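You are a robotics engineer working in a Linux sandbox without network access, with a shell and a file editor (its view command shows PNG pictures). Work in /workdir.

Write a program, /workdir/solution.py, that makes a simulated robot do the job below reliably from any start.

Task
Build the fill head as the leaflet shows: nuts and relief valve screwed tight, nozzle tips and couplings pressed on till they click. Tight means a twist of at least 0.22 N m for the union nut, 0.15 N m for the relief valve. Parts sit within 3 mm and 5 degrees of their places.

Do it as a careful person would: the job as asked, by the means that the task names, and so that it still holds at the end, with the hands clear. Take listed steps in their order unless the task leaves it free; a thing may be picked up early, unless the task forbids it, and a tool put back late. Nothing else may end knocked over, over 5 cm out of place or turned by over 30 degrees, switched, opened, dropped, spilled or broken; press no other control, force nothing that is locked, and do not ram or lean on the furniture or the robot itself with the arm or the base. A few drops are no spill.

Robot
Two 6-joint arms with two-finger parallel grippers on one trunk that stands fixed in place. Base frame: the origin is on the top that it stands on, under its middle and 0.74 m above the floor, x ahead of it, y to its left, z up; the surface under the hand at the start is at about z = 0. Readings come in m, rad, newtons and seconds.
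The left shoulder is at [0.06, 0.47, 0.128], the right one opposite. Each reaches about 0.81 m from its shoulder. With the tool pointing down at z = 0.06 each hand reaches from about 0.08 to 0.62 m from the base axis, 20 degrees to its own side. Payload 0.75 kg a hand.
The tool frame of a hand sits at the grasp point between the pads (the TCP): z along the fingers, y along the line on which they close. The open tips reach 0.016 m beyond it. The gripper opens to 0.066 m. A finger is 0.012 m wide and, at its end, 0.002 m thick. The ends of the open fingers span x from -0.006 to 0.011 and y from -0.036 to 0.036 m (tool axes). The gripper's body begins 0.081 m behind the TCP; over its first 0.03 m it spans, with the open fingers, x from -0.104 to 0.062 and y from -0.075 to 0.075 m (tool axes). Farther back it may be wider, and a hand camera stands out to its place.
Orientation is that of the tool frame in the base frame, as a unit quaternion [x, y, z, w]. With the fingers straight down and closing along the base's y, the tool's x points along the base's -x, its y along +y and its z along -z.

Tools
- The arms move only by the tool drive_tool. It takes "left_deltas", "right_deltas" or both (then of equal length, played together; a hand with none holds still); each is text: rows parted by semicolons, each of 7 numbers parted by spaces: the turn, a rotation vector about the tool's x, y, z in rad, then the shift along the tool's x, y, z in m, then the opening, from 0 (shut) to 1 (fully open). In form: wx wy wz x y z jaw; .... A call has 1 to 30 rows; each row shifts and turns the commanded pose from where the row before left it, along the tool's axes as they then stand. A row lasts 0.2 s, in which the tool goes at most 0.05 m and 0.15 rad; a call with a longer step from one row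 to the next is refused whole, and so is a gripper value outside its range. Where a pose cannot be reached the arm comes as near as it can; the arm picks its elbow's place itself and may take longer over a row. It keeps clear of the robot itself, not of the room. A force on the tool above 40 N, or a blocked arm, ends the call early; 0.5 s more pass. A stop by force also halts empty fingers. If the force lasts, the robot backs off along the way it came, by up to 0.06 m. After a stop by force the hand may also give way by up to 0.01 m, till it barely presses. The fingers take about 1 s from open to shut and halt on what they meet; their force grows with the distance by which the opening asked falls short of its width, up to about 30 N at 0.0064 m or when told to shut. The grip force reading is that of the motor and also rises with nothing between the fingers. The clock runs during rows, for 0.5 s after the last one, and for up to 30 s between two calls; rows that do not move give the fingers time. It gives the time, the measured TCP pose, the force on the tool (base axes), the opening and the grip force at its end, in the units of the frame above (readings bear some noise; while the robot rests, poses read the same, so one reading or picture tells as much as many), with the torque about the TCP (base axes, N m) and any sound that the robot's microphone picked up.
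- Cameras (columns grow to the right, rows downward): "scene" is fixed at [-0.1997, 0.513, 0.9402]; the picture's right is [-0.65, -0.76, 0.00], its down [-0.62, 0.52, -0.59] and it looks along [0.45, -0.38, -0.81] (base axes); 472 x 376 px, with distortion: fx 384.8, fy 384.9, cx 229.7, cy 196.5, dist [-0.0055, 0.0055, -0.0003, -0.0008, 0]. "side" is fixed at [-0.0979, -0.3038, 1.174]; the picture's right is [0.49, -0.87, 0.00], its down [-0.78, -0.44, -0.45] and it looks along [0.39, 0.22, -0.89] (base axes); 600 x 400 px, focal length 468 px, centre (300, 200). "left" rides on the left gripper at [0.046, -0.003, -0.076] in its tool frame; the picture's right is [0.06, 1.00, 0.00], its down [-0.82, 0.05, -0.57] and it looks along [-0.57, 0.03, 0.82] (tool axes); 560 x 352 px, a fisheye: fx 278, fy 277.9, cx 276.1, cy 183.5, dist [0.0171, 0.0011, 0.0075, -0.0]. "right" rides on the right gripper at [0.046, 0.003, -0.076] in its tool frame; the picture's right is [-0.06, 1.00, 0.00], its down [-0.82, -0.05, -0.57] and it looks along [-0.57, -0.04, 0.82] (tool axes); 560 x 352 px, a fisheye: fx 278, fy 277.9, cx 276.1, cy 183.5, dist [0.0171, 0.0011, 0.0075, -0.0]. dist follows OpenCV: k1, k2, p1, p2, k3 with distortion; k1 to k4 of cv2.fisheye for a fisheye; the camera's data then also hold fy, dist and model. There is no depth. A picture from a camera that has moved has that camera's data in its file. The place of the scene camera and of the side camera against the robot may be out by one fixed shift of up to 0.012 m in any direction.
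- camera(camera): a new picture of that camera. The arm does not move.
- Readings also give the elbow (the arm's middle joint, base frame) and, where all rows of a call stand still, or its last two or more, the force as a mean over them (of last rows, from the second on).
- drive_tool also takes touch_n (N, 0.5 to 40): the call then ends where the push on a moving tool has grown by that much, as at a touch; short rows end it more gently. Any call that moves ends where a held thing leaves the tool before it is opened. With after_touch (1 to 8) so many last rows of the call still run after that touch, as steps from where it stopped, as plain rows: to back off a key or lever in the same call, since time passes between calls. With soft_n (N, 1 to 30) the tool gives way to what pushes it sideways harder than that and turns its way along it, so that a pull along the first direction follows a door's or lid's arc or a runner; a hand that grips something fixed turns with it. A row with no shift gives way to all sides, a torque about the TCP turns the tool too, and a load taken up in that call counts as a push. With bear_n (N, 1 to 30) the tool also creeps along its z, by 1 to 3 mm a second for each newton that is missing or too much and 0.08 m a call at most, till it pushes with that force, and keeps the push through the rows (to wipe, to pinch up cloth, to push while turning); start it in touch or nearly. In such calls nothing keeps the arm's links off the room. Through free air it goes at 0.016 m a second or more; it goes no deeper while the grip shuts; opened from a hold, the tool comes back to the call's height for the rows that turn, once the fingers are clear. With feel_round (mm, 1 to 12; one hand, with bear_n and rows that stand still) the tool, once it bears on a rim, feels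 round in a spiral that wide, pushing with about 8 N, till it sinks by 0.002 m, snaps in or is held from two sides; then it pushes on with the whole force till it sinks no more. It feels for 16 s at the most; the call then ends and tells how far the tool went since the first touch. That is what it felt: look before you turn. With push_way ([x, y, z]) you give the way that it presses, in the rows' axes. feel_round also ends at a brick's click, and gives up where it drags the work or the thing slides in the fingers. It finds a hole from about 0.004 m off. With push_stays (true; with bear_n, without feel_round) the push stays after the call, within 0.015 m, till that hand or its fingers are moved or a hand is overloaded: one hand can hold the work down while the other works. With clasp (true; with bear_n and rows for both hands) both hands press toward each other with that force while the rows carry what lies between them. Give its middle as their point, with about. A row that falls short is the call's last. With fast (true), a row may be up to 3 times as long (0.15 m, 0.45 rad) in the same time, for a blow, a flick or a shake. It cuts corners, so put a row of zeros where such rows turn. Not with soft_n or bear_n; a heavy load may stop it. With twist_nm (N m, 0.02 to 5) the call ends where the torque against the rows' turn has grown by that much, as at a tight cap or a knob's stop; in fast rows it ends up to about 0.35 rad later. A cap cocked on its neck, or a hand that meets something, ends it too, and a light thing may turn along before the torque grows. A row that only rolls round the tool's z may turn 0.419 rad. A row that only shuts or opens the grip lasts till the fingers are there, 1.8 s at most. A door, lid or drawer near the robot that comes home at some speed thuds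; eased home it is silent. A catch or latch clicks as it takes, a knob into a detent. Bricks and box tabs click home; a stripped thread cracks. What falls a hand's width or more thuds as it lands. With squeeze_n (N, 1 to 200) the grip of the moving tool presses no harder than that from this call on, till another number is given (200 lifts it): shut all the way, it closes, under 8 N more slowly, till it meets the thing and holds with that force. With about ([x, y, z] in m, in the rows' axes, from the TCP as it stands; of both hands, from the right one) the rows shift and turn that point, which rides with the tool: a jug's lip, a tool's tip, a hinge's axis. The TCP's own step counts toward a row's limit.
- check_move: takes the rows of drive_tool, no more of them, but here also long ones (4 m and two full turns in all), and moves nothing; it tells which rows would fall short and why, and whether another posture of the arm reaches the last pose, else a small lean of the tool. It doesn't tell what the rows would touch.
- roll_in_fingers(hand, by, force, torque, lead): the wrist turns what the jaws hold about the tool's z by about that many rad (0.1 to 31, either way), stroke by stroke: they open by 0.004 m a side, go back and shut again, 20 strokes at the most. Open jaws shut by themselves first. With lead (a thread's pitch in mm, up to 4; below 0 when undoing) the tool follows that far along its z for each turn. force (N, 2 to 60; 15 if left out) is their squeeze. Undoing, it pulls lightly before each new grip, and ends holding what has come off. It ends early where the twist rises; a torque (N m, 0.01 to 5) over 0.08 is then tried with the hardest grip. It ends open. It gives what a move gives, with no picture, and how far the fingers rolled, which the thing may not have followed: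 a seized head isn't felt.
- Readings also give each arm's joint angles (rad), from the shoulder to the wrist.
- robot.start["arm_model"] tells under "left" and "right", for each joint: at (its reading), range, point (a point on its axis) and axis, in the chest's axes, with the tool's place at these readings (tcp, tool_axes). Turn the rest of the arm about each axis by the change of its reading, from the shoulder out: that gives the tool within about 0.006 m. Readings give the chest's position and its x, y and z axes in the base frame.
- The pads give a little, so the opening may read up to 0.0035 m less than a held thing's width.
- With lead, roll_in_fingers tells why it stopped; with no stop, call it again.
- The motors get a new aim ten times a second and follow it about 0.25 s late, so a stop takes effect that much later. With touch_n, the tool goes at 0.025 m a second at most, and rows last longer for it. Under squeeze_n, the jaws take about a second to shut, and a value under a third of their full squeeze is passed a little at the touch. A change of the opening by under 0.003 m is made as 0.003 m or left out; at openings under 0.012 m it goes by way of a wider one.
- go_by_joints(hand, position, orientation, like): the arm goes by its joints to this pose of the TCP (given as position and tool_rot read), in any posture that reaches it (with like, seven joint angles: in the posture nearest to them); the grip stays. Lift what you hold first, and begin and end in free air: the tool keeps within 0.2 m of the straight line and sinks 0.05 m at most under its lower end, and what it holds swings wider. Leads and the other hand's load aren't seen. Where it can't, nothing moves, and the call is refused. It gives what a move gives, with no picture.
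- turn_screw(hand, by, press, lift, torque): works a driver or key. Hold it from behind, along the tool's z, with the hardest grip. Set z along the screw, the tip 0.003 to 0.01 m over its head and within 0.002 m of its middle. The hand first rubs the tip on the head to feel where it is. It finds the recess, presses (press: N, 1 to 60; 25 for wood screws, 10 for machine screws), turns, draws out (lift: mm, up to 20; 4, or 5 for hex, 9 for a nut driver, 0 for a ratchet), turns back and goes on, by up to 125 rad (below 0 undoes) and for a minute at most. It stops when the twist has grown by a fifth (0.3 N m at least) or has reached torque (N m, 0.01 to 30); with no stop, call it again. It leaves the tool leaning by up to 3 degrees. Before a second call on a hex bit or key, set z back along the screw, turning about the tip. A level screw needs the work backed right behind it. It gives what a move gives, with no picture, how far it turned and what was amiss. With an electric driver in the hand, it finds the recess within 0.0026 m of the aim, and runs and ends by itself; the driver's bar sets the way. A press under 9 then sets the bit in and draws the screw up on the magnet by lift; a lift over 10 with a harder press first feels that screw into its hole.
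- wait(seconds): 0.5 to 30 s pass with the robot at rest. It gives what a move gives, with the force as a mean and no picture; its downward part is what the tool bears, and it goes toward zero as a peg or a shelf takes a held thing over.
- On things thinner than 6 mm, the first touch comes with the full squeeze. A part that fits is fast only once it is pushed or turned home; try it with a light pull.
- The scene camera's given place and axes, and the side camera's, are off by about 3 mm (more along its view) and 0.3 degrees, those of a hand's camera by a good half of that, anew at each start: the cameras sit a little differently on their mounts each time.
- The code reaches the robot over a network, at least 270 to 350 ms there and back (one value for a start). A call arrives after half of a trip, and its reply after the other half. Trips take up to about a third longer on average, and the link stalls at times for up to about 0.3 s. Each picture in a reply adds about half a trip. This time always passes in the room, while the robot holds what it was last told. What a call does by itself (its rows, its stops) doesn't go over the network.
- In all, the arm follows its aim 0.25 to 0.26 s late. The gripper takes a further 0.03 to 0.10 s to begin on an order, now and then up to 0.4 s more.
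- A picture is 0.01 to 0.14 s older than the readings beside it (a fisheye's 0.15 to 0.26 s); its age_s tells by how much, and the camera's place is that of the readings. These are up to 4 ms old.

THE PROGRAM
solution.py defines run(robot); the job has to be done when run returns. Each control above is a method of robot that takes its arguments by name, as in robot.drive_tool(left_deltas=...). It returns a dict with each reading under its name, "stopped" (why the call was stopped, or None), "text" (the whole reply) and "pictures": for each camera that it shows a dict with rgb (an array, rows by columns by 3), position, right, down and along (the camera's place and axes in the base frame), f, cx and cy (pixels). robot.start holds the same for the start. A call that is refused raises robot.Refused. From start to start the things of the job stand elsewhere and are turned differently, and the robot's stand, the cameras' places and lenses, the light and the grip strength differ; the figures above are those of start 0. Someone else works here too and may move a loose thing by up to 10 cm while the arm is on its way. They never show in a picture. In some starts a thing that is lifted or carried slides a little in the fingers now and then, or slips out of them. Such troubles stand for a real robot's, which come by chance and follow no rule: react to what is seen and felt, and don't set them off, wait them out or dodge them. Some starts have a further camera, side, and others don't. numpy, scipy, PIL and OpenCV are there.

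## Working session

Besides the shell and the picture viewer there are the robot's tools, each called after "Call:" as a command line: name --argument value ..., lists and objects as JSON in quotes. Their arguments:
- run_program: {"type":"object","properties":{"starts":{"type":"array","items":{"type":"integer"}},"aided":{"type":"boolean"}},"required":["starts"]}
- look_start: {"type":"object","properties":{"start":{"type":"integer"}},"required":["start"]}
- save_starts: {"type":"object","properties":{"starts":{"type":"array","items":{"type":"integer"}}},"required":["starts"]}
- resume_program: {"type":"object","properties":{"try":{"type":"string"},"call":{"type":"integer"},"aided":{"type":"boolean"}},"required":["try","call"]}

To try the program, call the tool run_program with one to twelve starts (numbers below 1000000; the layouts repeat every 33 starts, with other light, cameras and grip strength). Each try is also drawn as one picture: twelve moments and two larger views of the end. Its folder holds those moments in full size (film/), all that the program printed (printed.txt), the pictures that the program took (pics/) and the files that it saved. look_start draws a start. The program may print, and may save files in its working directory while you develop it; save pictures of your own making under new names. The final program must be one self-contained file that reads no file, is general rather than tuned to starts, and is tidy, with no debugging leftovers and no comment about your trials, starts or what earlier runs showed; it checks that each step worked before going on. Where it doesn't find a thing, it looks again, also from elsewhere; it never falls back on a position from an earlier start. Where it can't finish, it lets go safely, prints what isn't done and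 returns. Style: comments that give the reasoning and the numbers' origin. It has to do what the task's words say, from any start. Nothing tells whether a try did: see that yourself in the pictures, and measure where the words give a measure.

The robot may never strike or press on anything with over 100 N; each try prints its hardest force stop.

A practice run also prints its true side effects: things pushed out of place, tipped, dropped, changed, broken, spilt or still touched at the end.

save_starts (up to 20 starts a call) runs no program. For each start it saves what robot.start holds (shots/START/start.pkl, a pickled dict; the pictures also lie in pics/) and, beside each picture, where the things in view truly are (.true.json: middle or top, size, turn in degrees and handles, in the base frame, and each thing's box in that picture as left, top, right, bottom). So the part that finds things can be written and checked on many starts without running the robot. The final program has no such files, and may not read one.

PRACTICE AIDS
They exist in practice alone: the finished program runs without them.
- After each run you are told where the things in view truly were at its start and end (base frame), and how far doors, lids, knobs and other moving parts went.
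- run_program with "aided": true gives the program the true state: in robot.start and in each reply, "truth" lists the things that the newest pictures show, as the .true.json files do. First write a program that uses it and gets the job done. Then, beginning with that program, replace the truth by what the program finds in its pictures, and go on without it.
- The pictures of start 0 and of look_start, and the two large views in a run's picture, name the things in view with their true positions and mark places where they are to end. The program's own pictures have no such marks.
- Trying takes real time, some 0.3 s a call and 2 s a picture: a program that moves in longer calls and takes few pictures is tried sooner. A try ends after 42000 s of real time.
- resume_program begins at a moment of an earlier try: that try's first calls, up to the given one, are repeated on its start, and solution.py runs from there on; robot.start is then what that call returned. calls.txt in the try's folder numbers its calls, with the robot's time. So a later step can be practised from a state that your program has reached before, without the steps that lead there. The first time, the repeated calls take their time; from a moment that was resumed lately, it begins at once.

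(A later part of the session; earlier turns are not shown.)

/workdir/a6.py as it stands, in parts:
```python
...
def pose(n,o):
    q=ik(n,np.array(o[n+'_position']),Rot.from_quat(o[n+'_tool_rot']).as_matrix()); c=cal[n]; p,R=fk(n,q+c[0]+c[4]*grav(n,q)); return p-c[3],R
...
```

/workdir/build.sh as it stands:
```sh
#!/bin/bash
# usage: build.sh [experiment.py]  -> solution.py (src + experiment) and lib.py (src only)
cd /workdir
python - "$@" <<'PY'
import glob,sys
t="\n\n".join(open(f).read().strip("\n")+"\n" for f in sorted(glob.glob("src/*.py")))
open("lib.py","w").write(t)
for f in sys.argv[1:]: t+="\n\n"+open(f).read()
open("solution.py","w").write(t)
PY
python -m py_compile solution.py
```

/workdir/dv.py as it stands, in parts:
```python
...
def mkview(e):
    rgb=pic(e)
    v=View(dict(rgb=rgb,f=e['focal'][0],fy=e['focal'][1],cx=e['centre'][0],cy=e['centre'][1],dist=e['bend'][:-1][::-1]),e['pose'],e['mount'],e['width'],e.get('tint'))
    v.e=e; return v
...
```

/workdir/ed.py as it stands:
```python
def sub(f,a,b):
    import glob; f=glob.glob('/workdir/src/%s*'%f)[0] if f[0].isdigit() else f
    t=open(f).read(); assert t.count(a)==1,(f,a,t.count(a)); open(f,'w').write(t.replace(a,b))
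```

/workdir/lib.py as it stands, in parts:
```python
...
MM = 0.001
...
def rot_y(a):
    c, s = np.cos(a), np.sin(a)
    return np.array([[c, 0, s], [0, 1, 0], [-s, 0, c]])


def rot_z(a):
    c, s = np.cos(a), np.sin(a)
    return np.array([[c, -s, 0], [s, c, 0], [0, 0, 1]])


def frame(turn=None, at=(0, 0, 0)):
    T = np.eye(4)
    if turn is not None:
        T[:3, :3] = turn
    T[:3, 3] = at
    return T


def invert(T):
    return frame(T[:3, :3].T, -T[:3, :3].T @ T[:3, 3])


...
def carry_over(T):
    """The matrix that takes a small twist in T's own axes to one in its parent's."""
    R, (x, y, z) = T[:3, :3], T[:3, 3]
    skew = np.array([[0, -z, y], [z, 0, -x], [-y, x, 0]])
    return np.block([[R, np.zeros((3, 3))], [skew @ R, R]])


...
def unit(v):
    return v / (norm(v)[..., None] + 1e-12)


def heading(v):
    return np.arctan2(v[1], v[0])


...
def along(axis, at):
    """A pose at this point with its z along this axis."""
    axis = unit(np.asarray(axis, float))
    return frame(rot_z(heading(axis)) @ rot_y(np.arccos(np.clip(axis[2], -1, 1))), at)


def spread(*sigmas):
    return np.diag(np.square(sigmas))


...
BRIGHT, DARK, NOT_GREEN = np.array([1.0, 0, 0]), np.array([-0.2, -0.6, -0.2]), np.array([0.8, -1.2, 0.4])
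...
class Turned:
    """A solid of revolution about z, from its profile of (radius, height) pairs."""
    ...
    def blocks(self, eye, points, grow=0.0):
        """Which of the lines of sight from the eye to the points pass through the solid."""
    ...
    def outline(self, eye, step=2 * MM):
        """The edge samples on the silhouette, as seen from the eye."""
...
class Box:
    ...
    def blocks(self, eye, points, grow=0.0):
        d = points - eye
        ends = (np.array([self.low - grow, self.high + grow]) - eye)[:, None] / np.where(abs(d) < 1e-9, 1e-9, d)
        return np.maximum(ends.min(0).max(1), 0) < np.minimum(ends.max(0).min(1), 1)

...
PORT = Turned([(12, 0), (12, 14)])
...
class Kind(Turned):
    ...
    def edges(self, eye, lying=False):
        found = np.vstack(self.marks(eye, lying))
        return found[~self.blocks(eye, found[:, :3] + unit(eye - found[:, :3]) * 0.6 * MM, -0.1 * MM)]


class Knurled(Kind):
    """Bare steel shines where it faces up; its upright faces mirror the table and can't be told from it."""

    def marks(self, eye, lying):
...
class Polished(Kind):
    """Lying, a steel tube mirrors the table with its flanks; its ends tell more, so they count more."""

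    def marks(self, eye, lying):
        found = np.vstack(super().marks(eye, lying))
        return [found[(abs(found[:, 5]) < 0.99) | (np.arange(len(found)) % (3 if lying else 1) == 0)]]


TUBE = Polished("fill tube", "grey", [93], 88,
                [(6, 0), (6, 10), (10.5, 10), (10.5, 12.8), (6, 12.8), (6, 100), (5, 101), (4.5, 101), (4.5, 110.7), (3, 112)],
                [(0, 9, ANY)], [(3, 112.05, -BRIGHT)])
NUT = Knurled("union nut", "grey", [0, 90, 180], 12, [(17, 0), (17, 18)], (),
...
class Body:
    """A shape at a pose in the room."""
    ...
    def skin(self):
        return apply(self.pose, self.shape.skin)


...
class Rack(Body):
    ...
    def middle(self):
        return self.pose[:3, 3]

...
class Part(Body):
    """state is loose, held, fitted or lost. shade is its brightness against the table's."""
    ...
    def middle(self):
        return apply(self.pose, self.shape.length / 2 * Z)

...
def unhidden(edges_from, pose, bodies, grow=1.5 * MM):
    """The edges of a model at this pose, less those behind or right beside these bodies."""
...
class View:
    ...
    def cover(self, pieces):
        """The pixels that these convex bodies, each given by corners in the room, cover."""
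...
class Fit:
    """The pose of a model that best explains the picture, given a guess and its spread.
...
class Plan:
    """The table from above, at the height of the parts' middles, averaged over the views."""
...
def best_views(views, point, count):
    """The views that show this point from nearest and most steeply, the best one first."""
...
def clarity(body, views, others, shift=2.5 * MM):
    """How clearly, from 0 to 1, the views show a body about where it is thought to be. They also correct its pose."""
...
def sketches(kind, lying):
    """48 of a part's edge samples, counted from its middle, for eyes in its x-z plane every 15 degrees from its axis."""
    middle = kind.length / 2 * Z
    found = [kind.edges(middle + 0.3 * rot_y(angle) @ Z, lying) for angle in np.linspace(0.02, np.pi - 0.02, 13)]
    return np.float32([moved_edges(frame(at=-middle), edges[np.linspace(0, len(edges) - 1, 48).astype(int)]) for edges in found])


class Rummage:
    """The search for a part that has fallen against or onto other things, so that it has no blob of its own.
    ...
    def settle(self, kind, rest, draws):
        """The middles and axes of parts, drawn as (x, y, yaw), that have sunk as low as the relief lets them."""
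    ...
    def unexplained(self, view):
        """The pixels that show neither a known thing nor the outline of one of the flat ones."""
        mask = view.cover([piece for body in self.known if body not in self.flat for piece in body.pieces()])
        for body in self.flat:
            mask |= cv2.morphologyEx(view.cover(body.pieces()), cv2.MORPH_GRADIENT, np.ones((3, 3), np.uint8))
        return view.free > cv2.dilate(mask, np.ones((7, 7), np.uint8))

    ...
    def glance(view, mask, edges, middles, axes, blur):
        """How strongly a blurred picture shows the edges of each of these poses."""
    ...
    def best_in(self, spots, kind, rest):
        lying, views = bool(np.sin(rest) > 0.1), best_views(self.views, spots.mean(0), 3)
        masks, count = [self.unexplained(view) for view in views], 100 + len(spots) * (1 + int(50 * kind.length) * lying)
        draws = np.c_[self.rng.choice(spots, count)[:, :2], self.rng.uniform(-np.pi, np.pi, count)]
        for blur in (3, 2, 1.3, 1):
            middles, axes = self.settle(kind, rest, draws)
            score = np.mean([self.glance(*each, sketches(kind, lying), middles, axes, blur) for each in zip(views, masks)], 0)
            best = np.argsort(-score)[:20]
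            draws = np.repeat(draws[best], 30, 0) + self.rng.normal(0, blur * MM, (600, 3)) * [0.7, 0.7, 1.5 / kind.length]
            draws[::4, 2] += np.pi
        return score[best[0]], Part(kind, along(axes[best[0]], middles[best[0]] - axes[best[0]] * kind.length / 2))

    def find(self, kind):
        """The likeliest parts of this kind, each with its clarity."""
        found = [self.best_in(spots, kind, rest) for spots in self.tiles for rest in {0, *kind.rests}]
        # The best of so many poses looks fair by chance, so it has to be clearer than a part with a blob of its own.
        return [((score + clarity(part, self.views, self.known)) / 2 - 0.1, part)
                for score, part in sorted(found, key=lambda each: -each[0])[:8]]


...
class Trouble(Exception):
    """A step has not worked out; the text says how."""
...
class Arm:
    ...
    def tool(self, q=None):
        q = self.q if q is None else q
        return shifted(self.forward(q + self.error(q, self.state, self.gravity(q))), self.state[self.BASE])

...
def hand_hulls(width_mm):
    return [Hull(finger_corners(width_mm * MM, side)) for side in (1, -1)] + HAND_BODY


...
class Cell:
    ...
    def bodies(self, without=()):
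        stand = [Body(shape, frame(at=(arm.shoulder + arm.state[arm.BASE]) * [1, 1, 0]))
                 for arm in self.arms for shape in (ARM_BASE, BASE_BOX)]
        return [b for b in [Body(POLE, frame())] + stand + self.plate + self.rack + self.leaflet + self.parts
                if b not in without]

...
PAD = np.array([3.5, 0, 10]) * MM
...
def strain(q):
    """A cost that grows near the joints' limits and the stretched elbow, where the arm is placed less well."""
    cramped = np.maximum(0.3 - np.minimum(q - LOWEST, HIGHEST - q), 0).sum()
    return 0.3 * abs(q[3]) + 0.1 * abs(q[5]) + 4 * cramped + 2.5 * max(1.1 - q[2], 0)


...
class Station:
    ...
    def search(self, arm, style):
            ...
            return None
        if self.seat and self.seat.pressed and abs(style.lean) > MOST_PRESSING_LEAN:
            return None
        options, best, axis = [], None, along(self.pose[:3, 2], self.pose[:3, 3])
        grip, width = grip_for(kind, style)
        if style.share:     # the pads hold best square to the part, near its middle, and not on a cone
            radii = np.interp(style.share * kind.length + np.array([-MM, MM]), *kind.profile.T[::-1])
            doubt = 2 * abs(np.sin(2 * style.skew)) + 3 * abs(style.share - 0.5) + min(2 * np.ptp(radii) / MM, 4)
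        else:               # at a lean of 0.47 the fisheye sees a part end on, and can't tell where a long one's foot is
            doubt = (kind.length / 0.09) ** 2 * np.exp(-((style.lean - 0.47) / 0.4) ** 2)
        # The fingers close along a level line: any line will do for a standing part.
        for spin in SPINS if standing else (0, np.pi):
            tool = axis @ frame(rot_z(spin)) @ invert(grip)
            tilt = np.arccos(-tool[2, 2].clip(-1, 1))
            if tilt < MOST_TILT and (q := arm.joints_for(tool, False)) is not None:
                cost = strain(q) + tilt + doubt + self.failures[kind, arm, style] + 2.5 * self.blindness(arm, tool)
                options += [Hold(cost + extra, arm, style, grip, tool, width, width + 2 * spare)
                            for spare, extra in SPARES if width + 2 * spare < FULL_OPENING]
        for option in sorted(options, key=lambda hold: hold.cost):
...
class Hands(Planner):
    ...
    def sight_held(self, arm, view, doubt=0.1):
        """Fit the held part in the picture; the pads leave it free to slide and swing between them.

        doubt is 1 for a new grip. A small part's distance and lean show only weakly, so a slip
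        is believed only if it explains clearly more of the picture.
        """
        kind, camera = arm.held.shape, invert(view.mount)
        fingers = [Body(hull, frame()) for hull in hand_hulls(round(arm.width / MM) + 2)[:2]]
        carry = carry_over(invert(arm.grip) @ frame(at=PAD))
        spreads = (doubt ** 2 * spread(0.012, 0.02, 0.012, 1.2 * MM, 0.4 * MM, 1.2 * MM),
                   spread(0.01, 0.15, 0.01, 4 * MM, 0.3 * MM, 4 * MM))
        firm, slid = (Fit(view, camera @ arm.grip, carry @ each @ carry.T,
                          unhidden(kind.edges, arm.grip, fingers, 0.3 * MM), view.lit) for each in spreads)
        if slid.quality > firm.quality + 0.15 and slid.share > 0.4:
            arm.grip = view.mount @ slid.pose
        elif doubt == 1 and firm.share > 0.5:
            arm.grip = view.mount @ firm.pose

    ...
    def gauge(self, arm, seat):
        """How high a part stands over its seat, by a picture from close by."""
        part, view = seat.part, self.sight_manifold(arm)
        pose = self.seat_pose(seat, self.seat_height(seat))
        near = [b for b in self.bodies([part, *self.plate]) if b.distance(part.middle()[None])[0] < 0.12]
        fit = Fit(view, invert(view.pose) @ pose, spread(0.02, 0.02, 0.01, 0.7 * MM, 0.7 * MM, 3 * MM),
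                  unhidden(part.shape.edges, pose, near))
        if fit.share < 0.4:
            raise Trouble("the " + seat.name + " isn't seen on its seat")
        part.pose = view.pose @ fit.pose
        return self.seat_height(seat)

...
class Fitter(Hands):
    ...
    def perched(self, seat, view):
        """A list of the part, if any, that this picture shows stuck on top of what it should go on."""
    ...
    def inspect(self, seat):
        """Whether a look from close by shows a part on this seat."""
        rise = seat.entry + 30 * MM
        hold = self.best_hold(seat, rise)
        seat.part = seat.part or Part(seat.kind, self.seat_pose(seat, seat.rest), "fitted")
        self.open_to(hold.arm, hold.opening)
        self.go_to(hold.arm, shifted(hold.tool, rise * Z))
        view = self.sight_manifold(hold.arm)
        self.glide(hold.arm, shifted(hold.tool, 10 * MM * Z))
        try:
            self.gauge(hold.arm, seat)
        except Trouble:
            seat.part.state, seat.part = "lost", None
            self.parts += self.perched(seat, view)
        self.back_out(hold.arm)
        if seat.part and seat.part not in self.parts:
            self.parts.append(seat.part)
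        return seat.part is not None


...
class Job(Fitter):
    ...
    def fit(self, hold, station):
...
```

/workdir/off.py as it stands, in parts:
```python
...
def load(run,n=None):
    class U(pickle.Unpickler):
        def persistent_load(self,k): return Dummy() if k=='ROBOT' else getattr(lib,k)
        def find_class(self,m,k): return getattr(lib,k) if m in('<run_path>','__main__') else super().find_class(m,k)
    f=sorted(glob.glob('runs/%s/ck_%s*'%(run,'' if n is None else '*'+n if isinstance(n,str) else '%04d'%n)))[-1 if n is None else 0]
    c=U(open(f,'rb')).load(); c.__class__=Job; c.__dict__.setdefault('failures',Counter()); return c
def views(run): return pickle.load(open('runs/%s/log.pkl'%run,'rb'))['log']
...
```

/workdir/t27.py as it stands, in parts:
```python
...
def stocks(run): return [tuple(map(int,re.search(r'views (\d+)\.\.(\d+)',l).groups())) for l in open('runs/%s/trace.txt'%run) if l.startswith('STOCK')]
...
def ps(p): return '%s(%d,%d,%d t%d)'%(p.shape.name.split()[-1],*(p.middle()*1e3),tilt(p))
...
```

View /workdir/v/m.png

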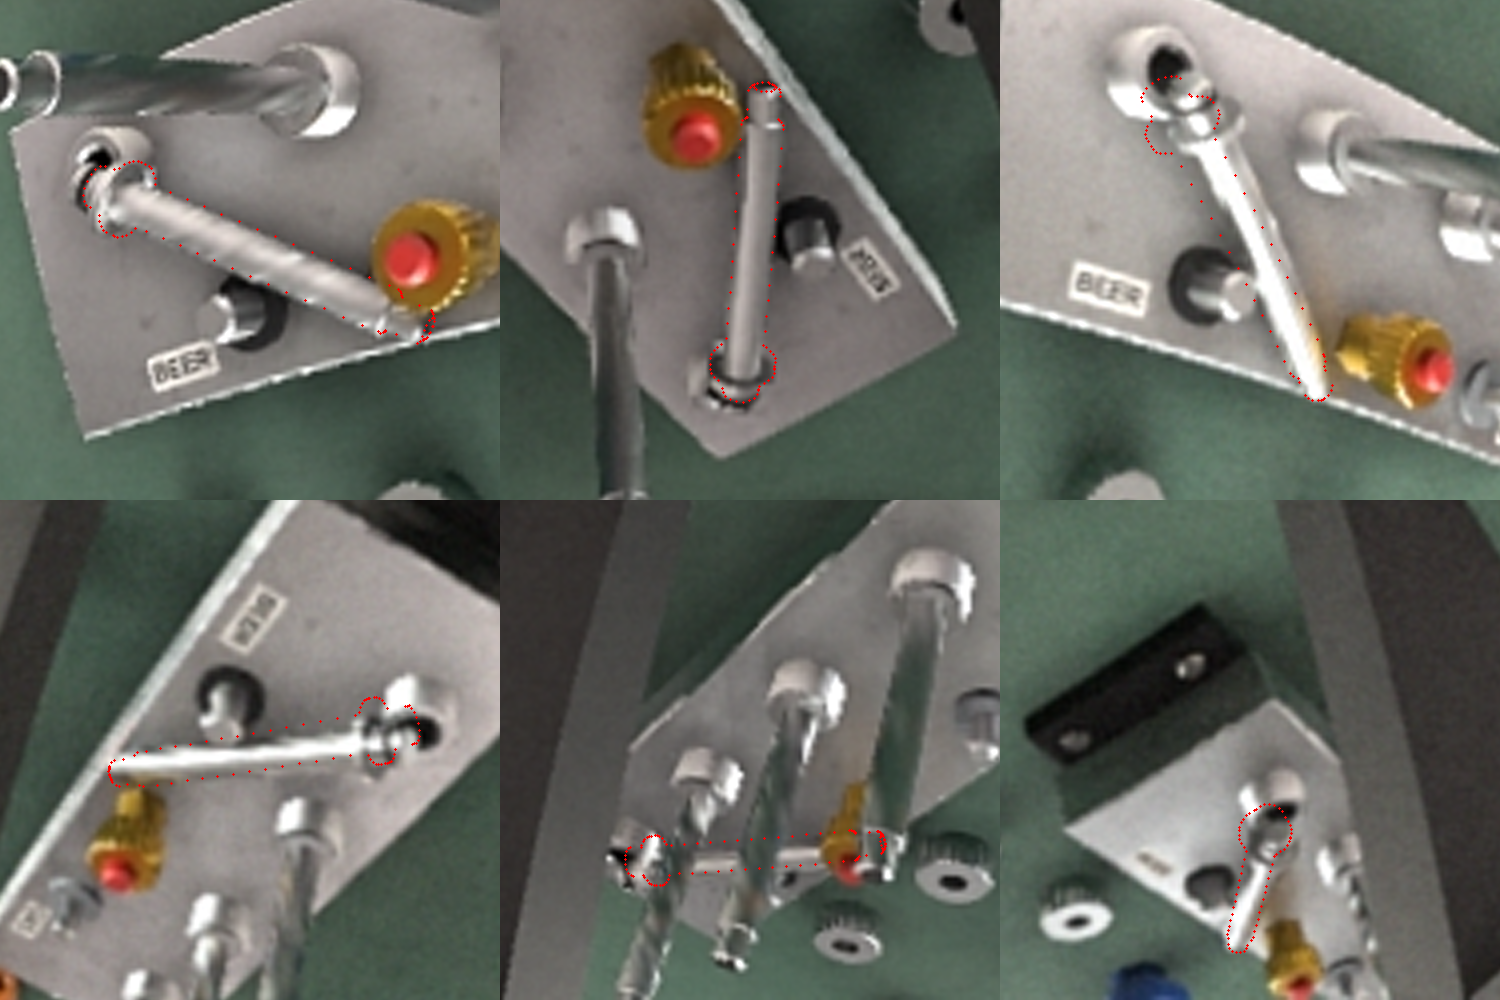

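```bash
cd /workdir; for r in runs/042* runs/043* runs/039* runs/050_start53; do n=$(ls $r/views 2>/dev/null | wc -l); echo "$r views $n $(grep -c ^STOCK $r/trace.txt) $(ls $r | grep -v -E 'ck_|film|views|calls|printed|trace' | tr '\n' ' ')"; done; for r in runs/042*; do echo $r; grep -E "^STOCK|part fill tube" $r/trace.txt | grep -v "tilt [0-3] " | cut -c1-120 | head -12; done; cat x_drop.py | head -50
```

```text
runs/042_start10 views 0 37 log.pkl solution.py 
runs/042_start11 views 0 22 log.pkl solution.py 
runs/042_start12 views 0 10 log.pkl solution.py 
runs/042_start13 views 0 12 log.pkl solution.py 
runs/042_start14 views 0 5 log.pkl solution.py 
runs/042_start9 views 0 5 log.pkl solution.py 
runs/043_start15 views 0 1 log.pkl solution.py 
runs/043_start16 views 0 1 log.pkl solution.py 
runs/043_start17 views 0 4 log.pkl solution.py 
runs/043_start18 views 0 6 log.pkl solution.py 
runs/043_start19 views 0 8 log.pkl solution.py 
runs/043_start20 views 0 2 log.pkl solution.py 
runs/043_start21 views 0 3 log.pkl solution.py 
runs/043_start22 views 0 8 log.pkl solution.py 
runs/039_start3 views 0 1 log.pkl solution.py 
runs/039_start4 views 0 2 log.pkl solution.py 
runs/039_start5 views 0 2 log.pkl solution.py 
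runs/039_start6 views 0 7 log.pkl solution.py 
runs/039_start7 views 0 2 log.pkl solution.py 
runs/039_start8 views 0 10 log.pkl solution.py 
runs/050_start53 views 318 3 log.pkl solution.py 
runs/042_start10
STOCK 103 243s cpu 14 mem 263 views 14..47 missing [] rack 1 leaflet 2
STOCK 336 789s cpu 55 mem 274 views 77..112 missing ['can bell'] rack 1 leaflet 2
STOCK 410 967s cpu 65 mem 372 views 77..148 missing ['can bell'] rack 1 leaflet 2
STOCK 485 1146s cpu 80 mem 471 views 77..184 missing ['can bell'] rack 1 leaflet 2
STOCK 580 1364s cpu 90 mem 471 views 190..222 missing ['can bell'] rack 1 leaflet 2
STOCK 654 1538s cpu 101 mem 471 views 190..258 missing ['can bell'] rack 1 leaflet 2
STOCK 728 1716s cpu 114 mem 471 views 190..294 missing ['can bell'] rack 1 leaflet 2
STOCK 1020 2331s cpu 167 mem 471 views 335..370 missing ['can bell'] rack 1 leaflet 2
STOCK 1094 2511s cpu 182 mem 471 views 335..406 missing ['can bell'] rack 1 leaflet 2
STOCK 1168 2689s cpu 198 mem 477 views 335..442 missing ['can bell'] rack 1 leaflet 2
STOCK 1246 2874s cpu 211 mem 534 views 444..479 missing ['can bell'] rack 1 leaflet 2
STOCK 1321 3060s cpu 225 mem 632 views 444..515 missing ['can bell'] rack 1 leaflet 2
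runs/042_start11
STOCK 105 258s cpu 20 mem 264 views 14..47 missing [] rack 1 leaflet 2
STOCK 363 836s cpu 73 mem 276 views 80..115 missing ['can bell'] rack 1 leaflet 2
STOCK 437 1013s cpu 92 mem 373 views 80..151 missing ['can bell'] rack 1 leaflet 2
STOCK 511 1194s cpu 106 mem 472 views 80..187 missing ['can bell'] rack 1 leaflet 2
STOCK 818 1841s cpu 177 mem 472 views 227..262 missing ['can bell'] rack 1 leaflet 2
STOCK 892 2019s cpu 192 mem 472 views 227..298 missing ['can bell'] rack 1 leaflet 2
STOCK 966 2200s cpu 210 mem 475 views 227..334 missing ['can bell'] rack 1 leaflet 2
STOCK 1169 2597s cpu 226 mem 546 views 351..386 missing ['can bell'] rack 1 leaflet 2
STOCK 1244 2774s cpu 239 mem 644 views 351..422 missing ['can bell'] rack 1 leaflet 2
STOCK 1319 2956s cpu 259 mem 743 views 351..458 missing ['can bell'] rack 1 leaflet 2
STOCK 1412 3181s cpu 282 mem 743 views 464..499 missing ['union nut', 'can bell'] rack 1 leaflet 2
STOCK 1486 3365s cpu 300 mem 743 views 464..535 missing ['union nut', 'can bell'] rack 1 leaflet 2
runs/042_start12
STOCK 107 260s cpu 17 mem 266 views 14..48 missing [] rack 1 leaflet 2
STOCK 350 793s cpu 62 mem 279 views 75..110 missing [] rack 1 leaflet 2
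   part fill tube [ 725. -366.    9.] tilt 93 shade 0.92
STOCK 608 1313s cpu 87 mem 327 views 151..186 missing [] rack 1 leaflet 2
   part fill tube [ 726. -371.    9.] tilt 93 shade 0.92
STOCK 684 1493s cpu 100 mem 426 views 187..222 missing [] rack 1 leaflet 2
   part fill tube [ 725. -377.   10.] tilt 92 shade 0.92
STOCK 989 2104s cpu 132 mem 426 views 257..292 missing [] rack 1 leaflet 2
   part fill tube [ 724. -382.   10.] tilt 92 shade 0.92
STOCK 1116 2385s cpu 149 mem 426 views 302..337 missing [] rack 1 leaflet 2
   part fill tube [ 725. -387.   10.] tilt 92 shade 0.92
STOCK 1401 2967s cpu 192 mem 426 views 372..407 missing [] rack 1 leaflet 2
runs/042_start13
STOCK 105 245s cpu 15 mem 265 views 14..48 missing [] rack 1 leaflet 2
STOCK 346 761s cpu 55 mem 275 views 79..114 missing ['union nut'] rack 1 leaflet 2
   part fill tube [362. 238.   8.] tilt 93 shade 2.66
   part fill tube [336. 190.   8.] tilt 93 shade 2.01
   part fill tube [362. 269.   8.] tilt 93 shade 2.28
STOCK 420 939s cpu 69 mem 372 views 79..150 missing [] rack 1 leaflet 2
   part fill tube [362. 238.   8.] tilt 93 shade 2.66
   part fill tube [336. 190.   8.] tilt 93 shade 2.01
   part fill tube [362. 269.   8.] tilt 93 shade 2.28
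STOCK 569 1267s cpu 86 mem 372 views 165..200 missing ['fill tube'] rack 1 leaflet 2
   part fill tube [364. 238.   8.] tilt 93 shade 2.66
   part fill tube [362. 269.   8.] tilt 93 shade 2.28
runs/042_start14
STOCK 107 251s cpu 16 mem 267 views 14..48 missing [] rack 1 leaflet 2
STOCK 331 747s cpu 49 mem 280 views 75..110 missing [] rack 1 leaflet 2
   part fill tube [334. 291.   8.] tilt 93 shade 1.91
STOCK 644 1404s cpu 113 mem 280 views 152..187 missing [] rack 1 leaflet 2
STOCK 787 1698s cpu 133 mem 359 views 201..236 missing [] rack 1 leaflet 2
STOCK 864 1885s cpu 150 mem 418 views 238..273 missing [] rack 1 leaflet 2
runs/042_start9
STOCK 105 248s cpu 15 mem 266 views 14..48 missing [] rack 1 leaflet 2
STOCK 331 744s cpu 46 mem 278 views 74..109 missing [] rack 1 leaflet 2
   part fill tube [ 130. -404.    8.] tilt 93 shade 0.92
STOCK 973 2003s cpu 120 mem 280 views 209..244 missing ['nozzle tip'] rack 1 leaflet 2
   part fill tube [ 130. -403.    8.] tilt 93 shade 0.92
STOCK 1047 2179s cpu 134 mem 378 views 209..280 missing ['nozzle tip'] rack 1 leaflet 2
   part fill tube [ 130. -403.    8.] tilt 93 shade 0.92
STOCK 1122 2356s cpu 151 mem 476 views 209..316 missing ['nozzle tip'] rack 1 leaflet 2
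   part fill tube [ 130. -403.    8.] tilt 93 shade 0.92
TRUTH = {}
def _note(r):
    truth = r.get('truth') or []
    if isinstance(truth, dict): truth = truth.get('things') or [t for v in truth.values() if isinstance(v, (list, dict)) for t in (v.get('things', []) if isinstance(v, dict) else v)]
    for t in truth:
        if isinstance(t, dict) and 'centre' in t: TRUTH[t['name'], tuple(np.round(np.array(t['centre'][:2]) * 200))] = t
class Proxy(Proxy):
    def __getattr__(self, name):
        f = getattr(self.r, name)
        def call(**k):
            self.n += 1
            r = f(**k); _note(r); return r
        return call
def scatter(job, rng, share):
    for seat in job.seats:
        cand = [p for p in job.parts if p.shape is seat.kind and p.state == 'loose']
        if not cand or rng.random() > share.get(seat.kind, 1): continue
        part = cand[0]; way = job.way(part, seat)
        if not way: continue
        _, start, take, goal, give = way[0]; arm = take.arm
        try:
            job.take(part, take, start.rise)
            q = arm.joints_for(job.over(give, goal.rise)); arm.above = None
            path = [arm.q] + job.space(arm).route(arm, q, arm.width, Hull(apply(arm.grip, part.shape.skin)), job.rng)
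            fine = np.vstack([np.linspace(a, b, 2 + int(sweep(b - a) / 0.02))[1:] for a, b in zip(path, path[1:])])
            k = int(min(rng.integers(0, 7), 0.6 * len(fine)))
            if k: arm.follow(fine[:k][::-2][::-1])
            tr('DROP', part.shape.name, (arm.tool() @ arm.grip)[:3, 3] * 1e3)
            arm.held, part.state = None, 'lost'
            arm.jaw = arm.jaw_sent = min(1, (arm.width + 8 * MM) / FULL_OPENING)
            arm.follow(fine[k:k + 8][::-2][::-1])
            job.parts.remove(part); job.floor = 60 * MM
            job.park(arm); job.floor = 0
        except Trouble as e:
            job.floor = 0; job.clear_hands(); job.parts = [p for p in job.parts if p.state != 'lost']
def unscrewed(job):
    for s in job.seats:
        if s.twist: s.place, s.entry, s.rest, s.twist = s.place + s.rest * Z, s.entry - s.rest, 0, 0
        elif s.kind is BELL: s.place, s.entry = s.place + 6 * MM * Z, s.entry - 6 * MM
def show_truth():
    for n, t in sorted(TRUTH.items()): tr('   true', n[0], np.round(np.array(t['centre']) * 1e3), 'tilt', t.get('tilt'))
def go_on(job, attempts=3):
    for seat in job.seats:
        for attempt in range(attempts * (not seat.done)):
            try:
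                if attempt: job.recover(seat)
                job.step(seat); break
            except Trouble as e:
                print(seat.name, e)
                if 'there is no' in str(e) or 'no hand' in str(e):
```

```bash
cd /workdir; cat ed.py; cat > e16.py <<'E'
from ed import sub
# held parts
sub('60', '''        """Fit the held part in the picture; the pads leave it free to slide and swing between them.

        doubt is 1 for a new grip. A small part's distance and lean show only weakly, so a slip
        is believed only if it explains clearly more of the picture.
        """
        kind, camera = arm.held.shape, invert(view.mount)
        fingers = [Body(hull, frame()) for hull in hand_hulls(round(arm.width / MM) + 2)[:2]]
        carry = carry_over(invert(arm.grip) @ frame(at=PAD))
        spreads = (doubt ** 2 * spread(0.012, 0.02, 0.012, 1.2 * MM, 0.4 * MM, 1.2 * MM),
                   spread(0.01, 0.15, 0.01, 4 * MM, 0.3 * MM, 4 * MM))
        firm, slid = (Fit(view, camera @ arm.grip, carry @ each @ carry.T,
                          unhidden(kind.edges, arm.grip, fingers, 0.3 * MM), view.lit) for each in spreads)
        if slid.quality''', '''        """Fit the held part in the picture: firm in the pads, sunk in them by its weight, or swung round.

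        doubt is 1 for a new grip. A small part's distance and lean show only weakly, so a slip
        is believed only if it explains clearly more of the picture.
        """
        kind, carry = arm.held.shape, carry_over(invert(arm.grip) @ frame(at=PAD))
        fingers = [Body(hull, frame()) for hull in hand_hulls(round(arm.width / MM) + 2)[:2]]
        edges = unhidden(lambda eye: kind.edges(eye, kind is TUBE), arm.grip, fingers, 0.3 * MM)
        # Behind a tube's flange, a port's bright rim would be taken for it.
        ports = view.cover([body.skin() for body in self.plate if body.shape is PORT and kind is TUBE])
        mask = view.lit > cv2.dilate(ports, np.ones((5, 5), np.uint8))
        play = spread(0.012, 0.02, 0.012, 1.2 * MM, 0.4 * MM, 1.2 * MM)
        down = np.r_[0, 0, 0, arm.tool()[2, :3] * [8 * MM, 0, 8 * MM]]
        spreads = doubt ** 2 * play, play / 4 + np.outer(down, down), spread(0.01, 0.15, 0.01, 4 * MM, 0.3 * MM, 4 * MM)
        firm, sunk, swung = (Fit(view, invert(view.mount) @ arm.grip, carry @ each @ carry.T, edges, mask) for each in spreads)
        slid = swung if swung.quality > sunk.quality + 0.05 else sunk
        if slid.quality''')
sub('60', '''        if fit.share < 0.4:
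            raise Trouble("the " + seat.name + " isn't seen''', '''        # A tube that topples between the fingers stays on the same line in the picture, so more of it has to fit.
        if fit.share < (0.57 if seat.kind is TUBE else 0.4):
            raise Trouble("the " + seat.name + " isn't seen''')
sub('65', '''            self.parts += self.perched(seat, view)
''', '''            self.parts += self.perched(seat, view) if seat.kind is not TUBE else []
''')
# planner
sub('55', '''    return 0.3 * abs(q[3]) + 0.1 * abs(q[5]) + 4 * cramped + 2.5 * max(1.1 - q[2], 0)
''', '''    return 0.3 * abs(q[3]) + 0.1 * abs(q[5]) + 4 * cramped + 2.5 * max(1.1 - q[2], 0) + 8 * max(0.7 - q[2], 0)
''')
sub('55', '''        else:               # at a lean of 0.47 the fisheye sees a part end on, and can't tell where a long one's foot is
            doubt = (kind.length / 0.09) ** 2 * np.exp(-((style.lean - 0.47) / 0.4) ** 2)
''', '''        else:               # the fisheye sees a long part end on at a lean of 0.47, and loses its foot below -0.6
            doubt = np.exp(-((style.lean - 0.47) / 0.4) ** 2) + np.clip(-2.5 * (style.lean + 0.5), 0, 1)
            doubt *= (kind.length / 0.09) ** 2
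''')
# fallen tubes
sub('25', '''        return found[~self.blocks(eye, found[:, :3] + unit(eye - found[:, :3]) * 0.6 * MM, -0.1 * MM)]
''', '''        return found[~self.blocks(eye, found[:, :3] + unit(eye - found[:, :3]) * 0.6 * MM, -0.1 * MM)]

    def sketch(self, eye, lying):
        """The edges by which to seek it in a blurred picture."""
        return self.edges(eye, lying)
''')
sub('25', '''    """Lying, a steel tube mirrors the table with its flanks; its ends tell more, so they count more."""
''', '''    """Lying, a steel tube mirrors the table with its flanks; its ends tell more, so they count more.

    Its back mirrors the ceiling. That stripe shows from afar, but shifts with the light.
    """

    STRIPE = Turned([(4, 14), (4, 100)], BRIGHT)
''')
sub('25', '''(np.arange(len(found)) % (3 if lying else 1) == 0)]]
''', '''(np.arange(len(found)) % (3 if lying else 1) == 0)]]

    def sketch(self, eye, lying):
        stripe = self.STRIPE.outline(eye)
        return np.vstack([self.edges(eye, lying), stripe[abs(stripe[:, 5]) > 0.99]])
''')
sub('35', "found = [kind.edges(middle + 0.3", "found = [kind.sketch(middle + 0.3")
sub('35', "for rest in {0, *kind.rests}]", "for rest in kind.rests]")
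sub('35', '''            draws[::4, 2] += np.pi
''', '''            # A long part's flanks fit wherever it is along them, and either way round.
            draws[1::2, :2] += np.repeat(axes[best, :2], 15, 0) * self.rng.normal(0, 0.04 * blur * kind.length, (300, 1))
            draws[::3, 2] += np.pi
''')
E
PYTHONPATH=. python e16.py && ./build.sh x_dev.py >/dev/null; sed -i '/^mid=/,$d' t58.py; sed -i 's/\[:8\]/[:4]/' t58.py; for k in 3 4; do python t58.py $k & done; wait; for k in 6 9; do python t58.py $k & done; wait
```

```text
def sub(f,a,b):
    import glob; f=glob.glob('/workdir/src/%s*'%f)[0] if f[0].isdigit() else f
    t=open(f).read(); assert t.count(a)==1,(f,a,t.count(a)); open(f,'w').write(t.replace(a,b))
39 [311.35 -80.24   0.  ] [array([333.35,  24.76,  46.5 ])]
12s
0.40 tube(312,1,58 t99) az -128 clar 0.34 tube(307,2,59 t105)
0.35 tube(308,67,51 t92) az -2 clar 0.38 tube(308,67,51 t92)
0.34 tube(288,-29,51 t92) az 57 clar 0.44 tube(294,-22,51 t93)
0.34 tube(260,-156,44 t137) az 93 clar 0.32 tube(263,-154,45 t139)
38 [311.35 -80.24   0.  ] [array([333.35,  24.76,  46.5 ])]
13s
0.45 tube(291,-28,56 t99) az -126 clar 0.47 tube(293,-25,55 t103)
0.34 tube(292,-41,69 t112) az 64 clar 0.38 tube(292,-35,70 t113)
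0.34 tube(317,-2,51 t92) az 38 clar 0.34 tube(312,-6,51 t92)
0.33 tube(320,69,51 t92) az -179 clar 0.36 tube(320,68,51 t92)
37 [311.35 -80.24   0.  ] [array([333.35,  24.76,  46.5 ])]
13s
0.40 tube(310,0,58 t99) az -120 clar 0.40 tube(309,0,58 t96)
0.35 tube(297,-21,58 t86) az 55 clar 0.47 tube(297,-20,58 t87)
0.33 tube(320,68,51 t86) az 179 clar 0.38 tube(317,67,50 t86)
0.33 tube(312,-7,51 t92) az 39 clar 0.33 tube(313,-4,51 t92)
38 [311.35 -80.24   0.  ] [array([333.35,  24.76,  46.5 ])]
13s
0.42 tube(293,-24,56 t99) az -126 clar 0.49 tube(297,-20,53 t93)
0.36 tube(294,-26,56 t99) az 60 clar 0.39 tube(293,-25,55 t103)
0.34 tube(260,-202,33 t80) az 91 clar 0.37 tube(268,-199,34 t78)
0.34 tube(304,68,51 t92) az -179 clar 0.35 tube(304,68,51 t92)
```

```bash
cd /workdir; cat > t60.py <<'E'
from t27 import *
np.set_printoptions(precision=2,suppress=True,linewidth=200)
run='050_start54'; L=views(run)
for k in map(int,sys.argv[1:]):
    c=load(run,586); a,b=stocks(run)[k]
    c.parts=[p for p in c.parts if p.state!='lost' and p is not c.seats[4].part]; c.seats[4].part=None
    V=[mkview(L[i]) for i in range(a,b+1)]; known=c.bodies(c.leaflet); plan=Plan(V,known)
    R=Rummage(plan,V,c.bodies(),c.plate[:2]+c.rack)
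    ax=rot_z(np.radians(-125.2))@rot_y(np.radians(98.5))@Z; mid=np.array([297,-19,57])*MM
    p=Part(TUBE,along(ax,mid-ax*.056)); print(k,len(V),'clar %.2f'%clarity(p,V,c.bodies()),ps(p))
    s=np.arange(-30,31,5)*MM; mids=p.middle()+s[:,None]*p.pose[:3,2]; axes=np.tile(p.pose[:3,2],(len(s),1))
    m,a2=R.settle(TUBE,TUBE.rests[0],np.c_[mids[:,:2],np.full(len(s),heading(ax))]); print(' z',m[:,2]*1e3)
    for n in (3,6):
      W=best_views(V,mid,n)
      for blur in (3,1.3): print(' ',n,blur,'line',np.mean([R.glance(v,R.unexplained(v),sketches(TUBE,True),mids,axes,blur) for v in W],0),'settled',np.mean([R.glance(v,R.unexplained(v),sketches(TUBE,True),m,a2,blur) for v in W],0))
    print('  clar',np.array([clarity(Part(TUBE,along(a,mm-a*.056)),V,c.bodies()) for mm,a in zip(mids,axes)]))
E
python t60.py 3 4 & python t60.py 6 5 > v/o2; wait; cat v/o2
```

```text
3 36 clar 0.57 tube(297,-20,55 t96)
 z [59.74 60.29 60.29 60.29 60.29 60.29 59.83 56.39 56.12 51.29 51.22 51.22 51.22]
  3 3 line [0.41 0.44 0.47 0.48 0.56 0.55 0.52 0.53 0.55 0.5  0.5  0.46 0.44] settled [0.41 0.45 0.47 0.46 0.52 0.55 0.56 0.53 0.53 0.51 0.51 0.47 0.44]
  3 1.3 line [0.38 0.4  0.45 0.46 0.49 0.52 0.52 0.48 0.5  0.46 0.47 0.41 0.4 ] settled [0.35 0.37 0.42 0.45 0.47 0.52 0.52 0.5  0.51 0.43 0.46 0.41 0.38]
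  6 3 line [0.36 0.37 0.39 0.4  0.45 0.45 0.43 0.43 0.45 0.41 0.4  0.37 0.36] settled [0.36 0.37 0.38 0.38 0.39 0.39 0.37 0.43 0.42 0.42 0.41 0.39 0.37]
  6 1.3 line [0.34 0.34 0.36 0.38 0.4  0.42 0.42 0.41 0.4  0.37 0.37 0.33 0.33] settled [0.32 0.32 0.34 0.35 0.34 0.34 0.33 0.39 0.39 0.36 0.38 0.34 0.32]
  clar [0.33 0.37 0.43 0.47 0.52 0.58 0.51 0.51 0.46 0.42 0.4  0.37 0.37]
4 36 clar 0.54 tube(297,-20,53 t97)
 z [59.74 60.29 60.29 60.29 60.29 60.29 59.83 56.39 56.22 51.29 51.22 51.22 51.22]
  3 3 line [0.43 0.44 0.47 0.49 0.52 0.56 0.54 0.53 0.56 0.49 0.52 0.46 0.43] settled [0.4  0.43 0.46 0.44 0.46 0.49 0.5  0.53 0.46 0.52 0.52 0.48 0.45]
  3 1.3 line [0.35 0.4  0.4  0.43 0.46 0.5  0.49 0.46 0.49 0.46 0.46 0.39 0.4 ] settled [0.32 0.38 0.39 0.4  0.38 0.37 0.38 0.47 0.43 0.45 0.45 0.43 0.41]
  6 3 line [0.38 0.37 0.39 0.41 0.44 0.45 0.44 0.43 0.46 0.4  0.42 0.38 0.36] settled [0.36 0.37 0.38 0.37 0.37 0.36 0.35 0.43 0.37 0.43 0.43 0.41 0.37]
  6 1.3 line [0.33 0.35 0.35 0.37 0.41 0.41 0.42 0.39 0.41 0.38 0.37 0.33 0.34] settled [0.31 0.33 0.33 0.32 0.3  0.27 0.26 0.38 0.32 0.38 0.38 0.35 0.34]
  clar [0.4  0.38 0.43 0.48 0.51 0.5  0.5  0.51 0.46 0.4  0.38 0.38 0.36]
6 36 clar 0.53 tube(297,-20,54 t96)
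 z [59.74 60.29 60.29 60.29 60.29 60.29 59.83 56.39 56.12 51.29 51.22 51.22 51.22]
  3 3 line [0.42 0.44 0.47 0.48 0.55 0.54 0.53 0.53 0.53 0.49 0.52 0.46 0.41] settled [0.41 0.43 0.46 0.46 0.49 0.49 0.5  0.53 0.54 0.52 0.53 0.49 0.44]
  3 1.3 line [0.38 0.39 0.44 0.44 0.49 0.53 0.52 0.48 0.5  0.47 0.49 0.41 0.4 ] settled [0.33 0.37 0.42 0.43 0.42 0.43 0.43 0.5  0.51 0.46 0.48 0.45 0.4 ]
  6 3 line [0.37 0.37 0.39 0.41 0.45 0.44 0.44 0.45 0.44 0.41 0.41 0.38 0.35] settled [0.36 0.36 0.37 0.36 0.37 0.34 0.34 0.41 0.41 0.42 0.42 0.4  0.36]
  6 1.3 line [0.33 0.33 0.36 0.36 0.39 0.41 0.41 0.4  0.4  0.37 0.37 0.33 0.32] settled [0.3  0.32 0.33 0.32 0.31 0.29 0.28 0.39 0.38 0.38 0.39 0.36 0.33]
  clar [0.4  0.41 0.45 0.45 0.52 0.53 0.5  0.51 0.51 0.43 0.39 0.39 0.38]
5 72 clar 0.57 tube(298,-19,52 t97)
 z [59.74 60.29 60.29 60.29 60.29 60.29 59.83 56.39 56.39 51.29 51.29 51.22 51.22]
  3 3 line [0.41 0.41 0.45 0.47 0.5  0.53 0.51 0.54 0.53 0.5  0.51 0.47 0.45] settled [0.37 0.41 0.43 0.43 0.49 0.49 0.56 0.51 0.49 0.5  0.49 0.48 0.46]
  3 1.3 line [0.38 0.42 0.42 0.47 0.49 0.49 0.53 0.47 0.52 0.49 0.46 0.41 0.4 ] settled [0.35 0.39 0.41 0.43 0.46 0.45 0.5  0.5  0.5  0.41 0.42 0.41 0.41]
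  6 3 line [0.43 0.43 0.45 0.48 0.52 0.54 0.53 0.54 0.55 0.52 0.52 0.48 0.46] settled [0.39 0.41 0.43 0.44 0.46 0.46 0.48 0.53 0.5  0.52 0.51 0.49 0.47]
  6 1.3 line [0.38 0.41 0.42 0.46 0.5  0.49 0.53 0.49 0.52 0.49 0.49 0.42 0.42] settled [0.34 0.37 0.38 0.39 0.4  0.37 0.39 0.49 0.48 0.45 0.45 0.44 0.43]
  clar [0.39 0.43 0.42 0.5  0.53 0.54 0.59 0.6  0.42 0.45 0.41 0.39 0.34]
```

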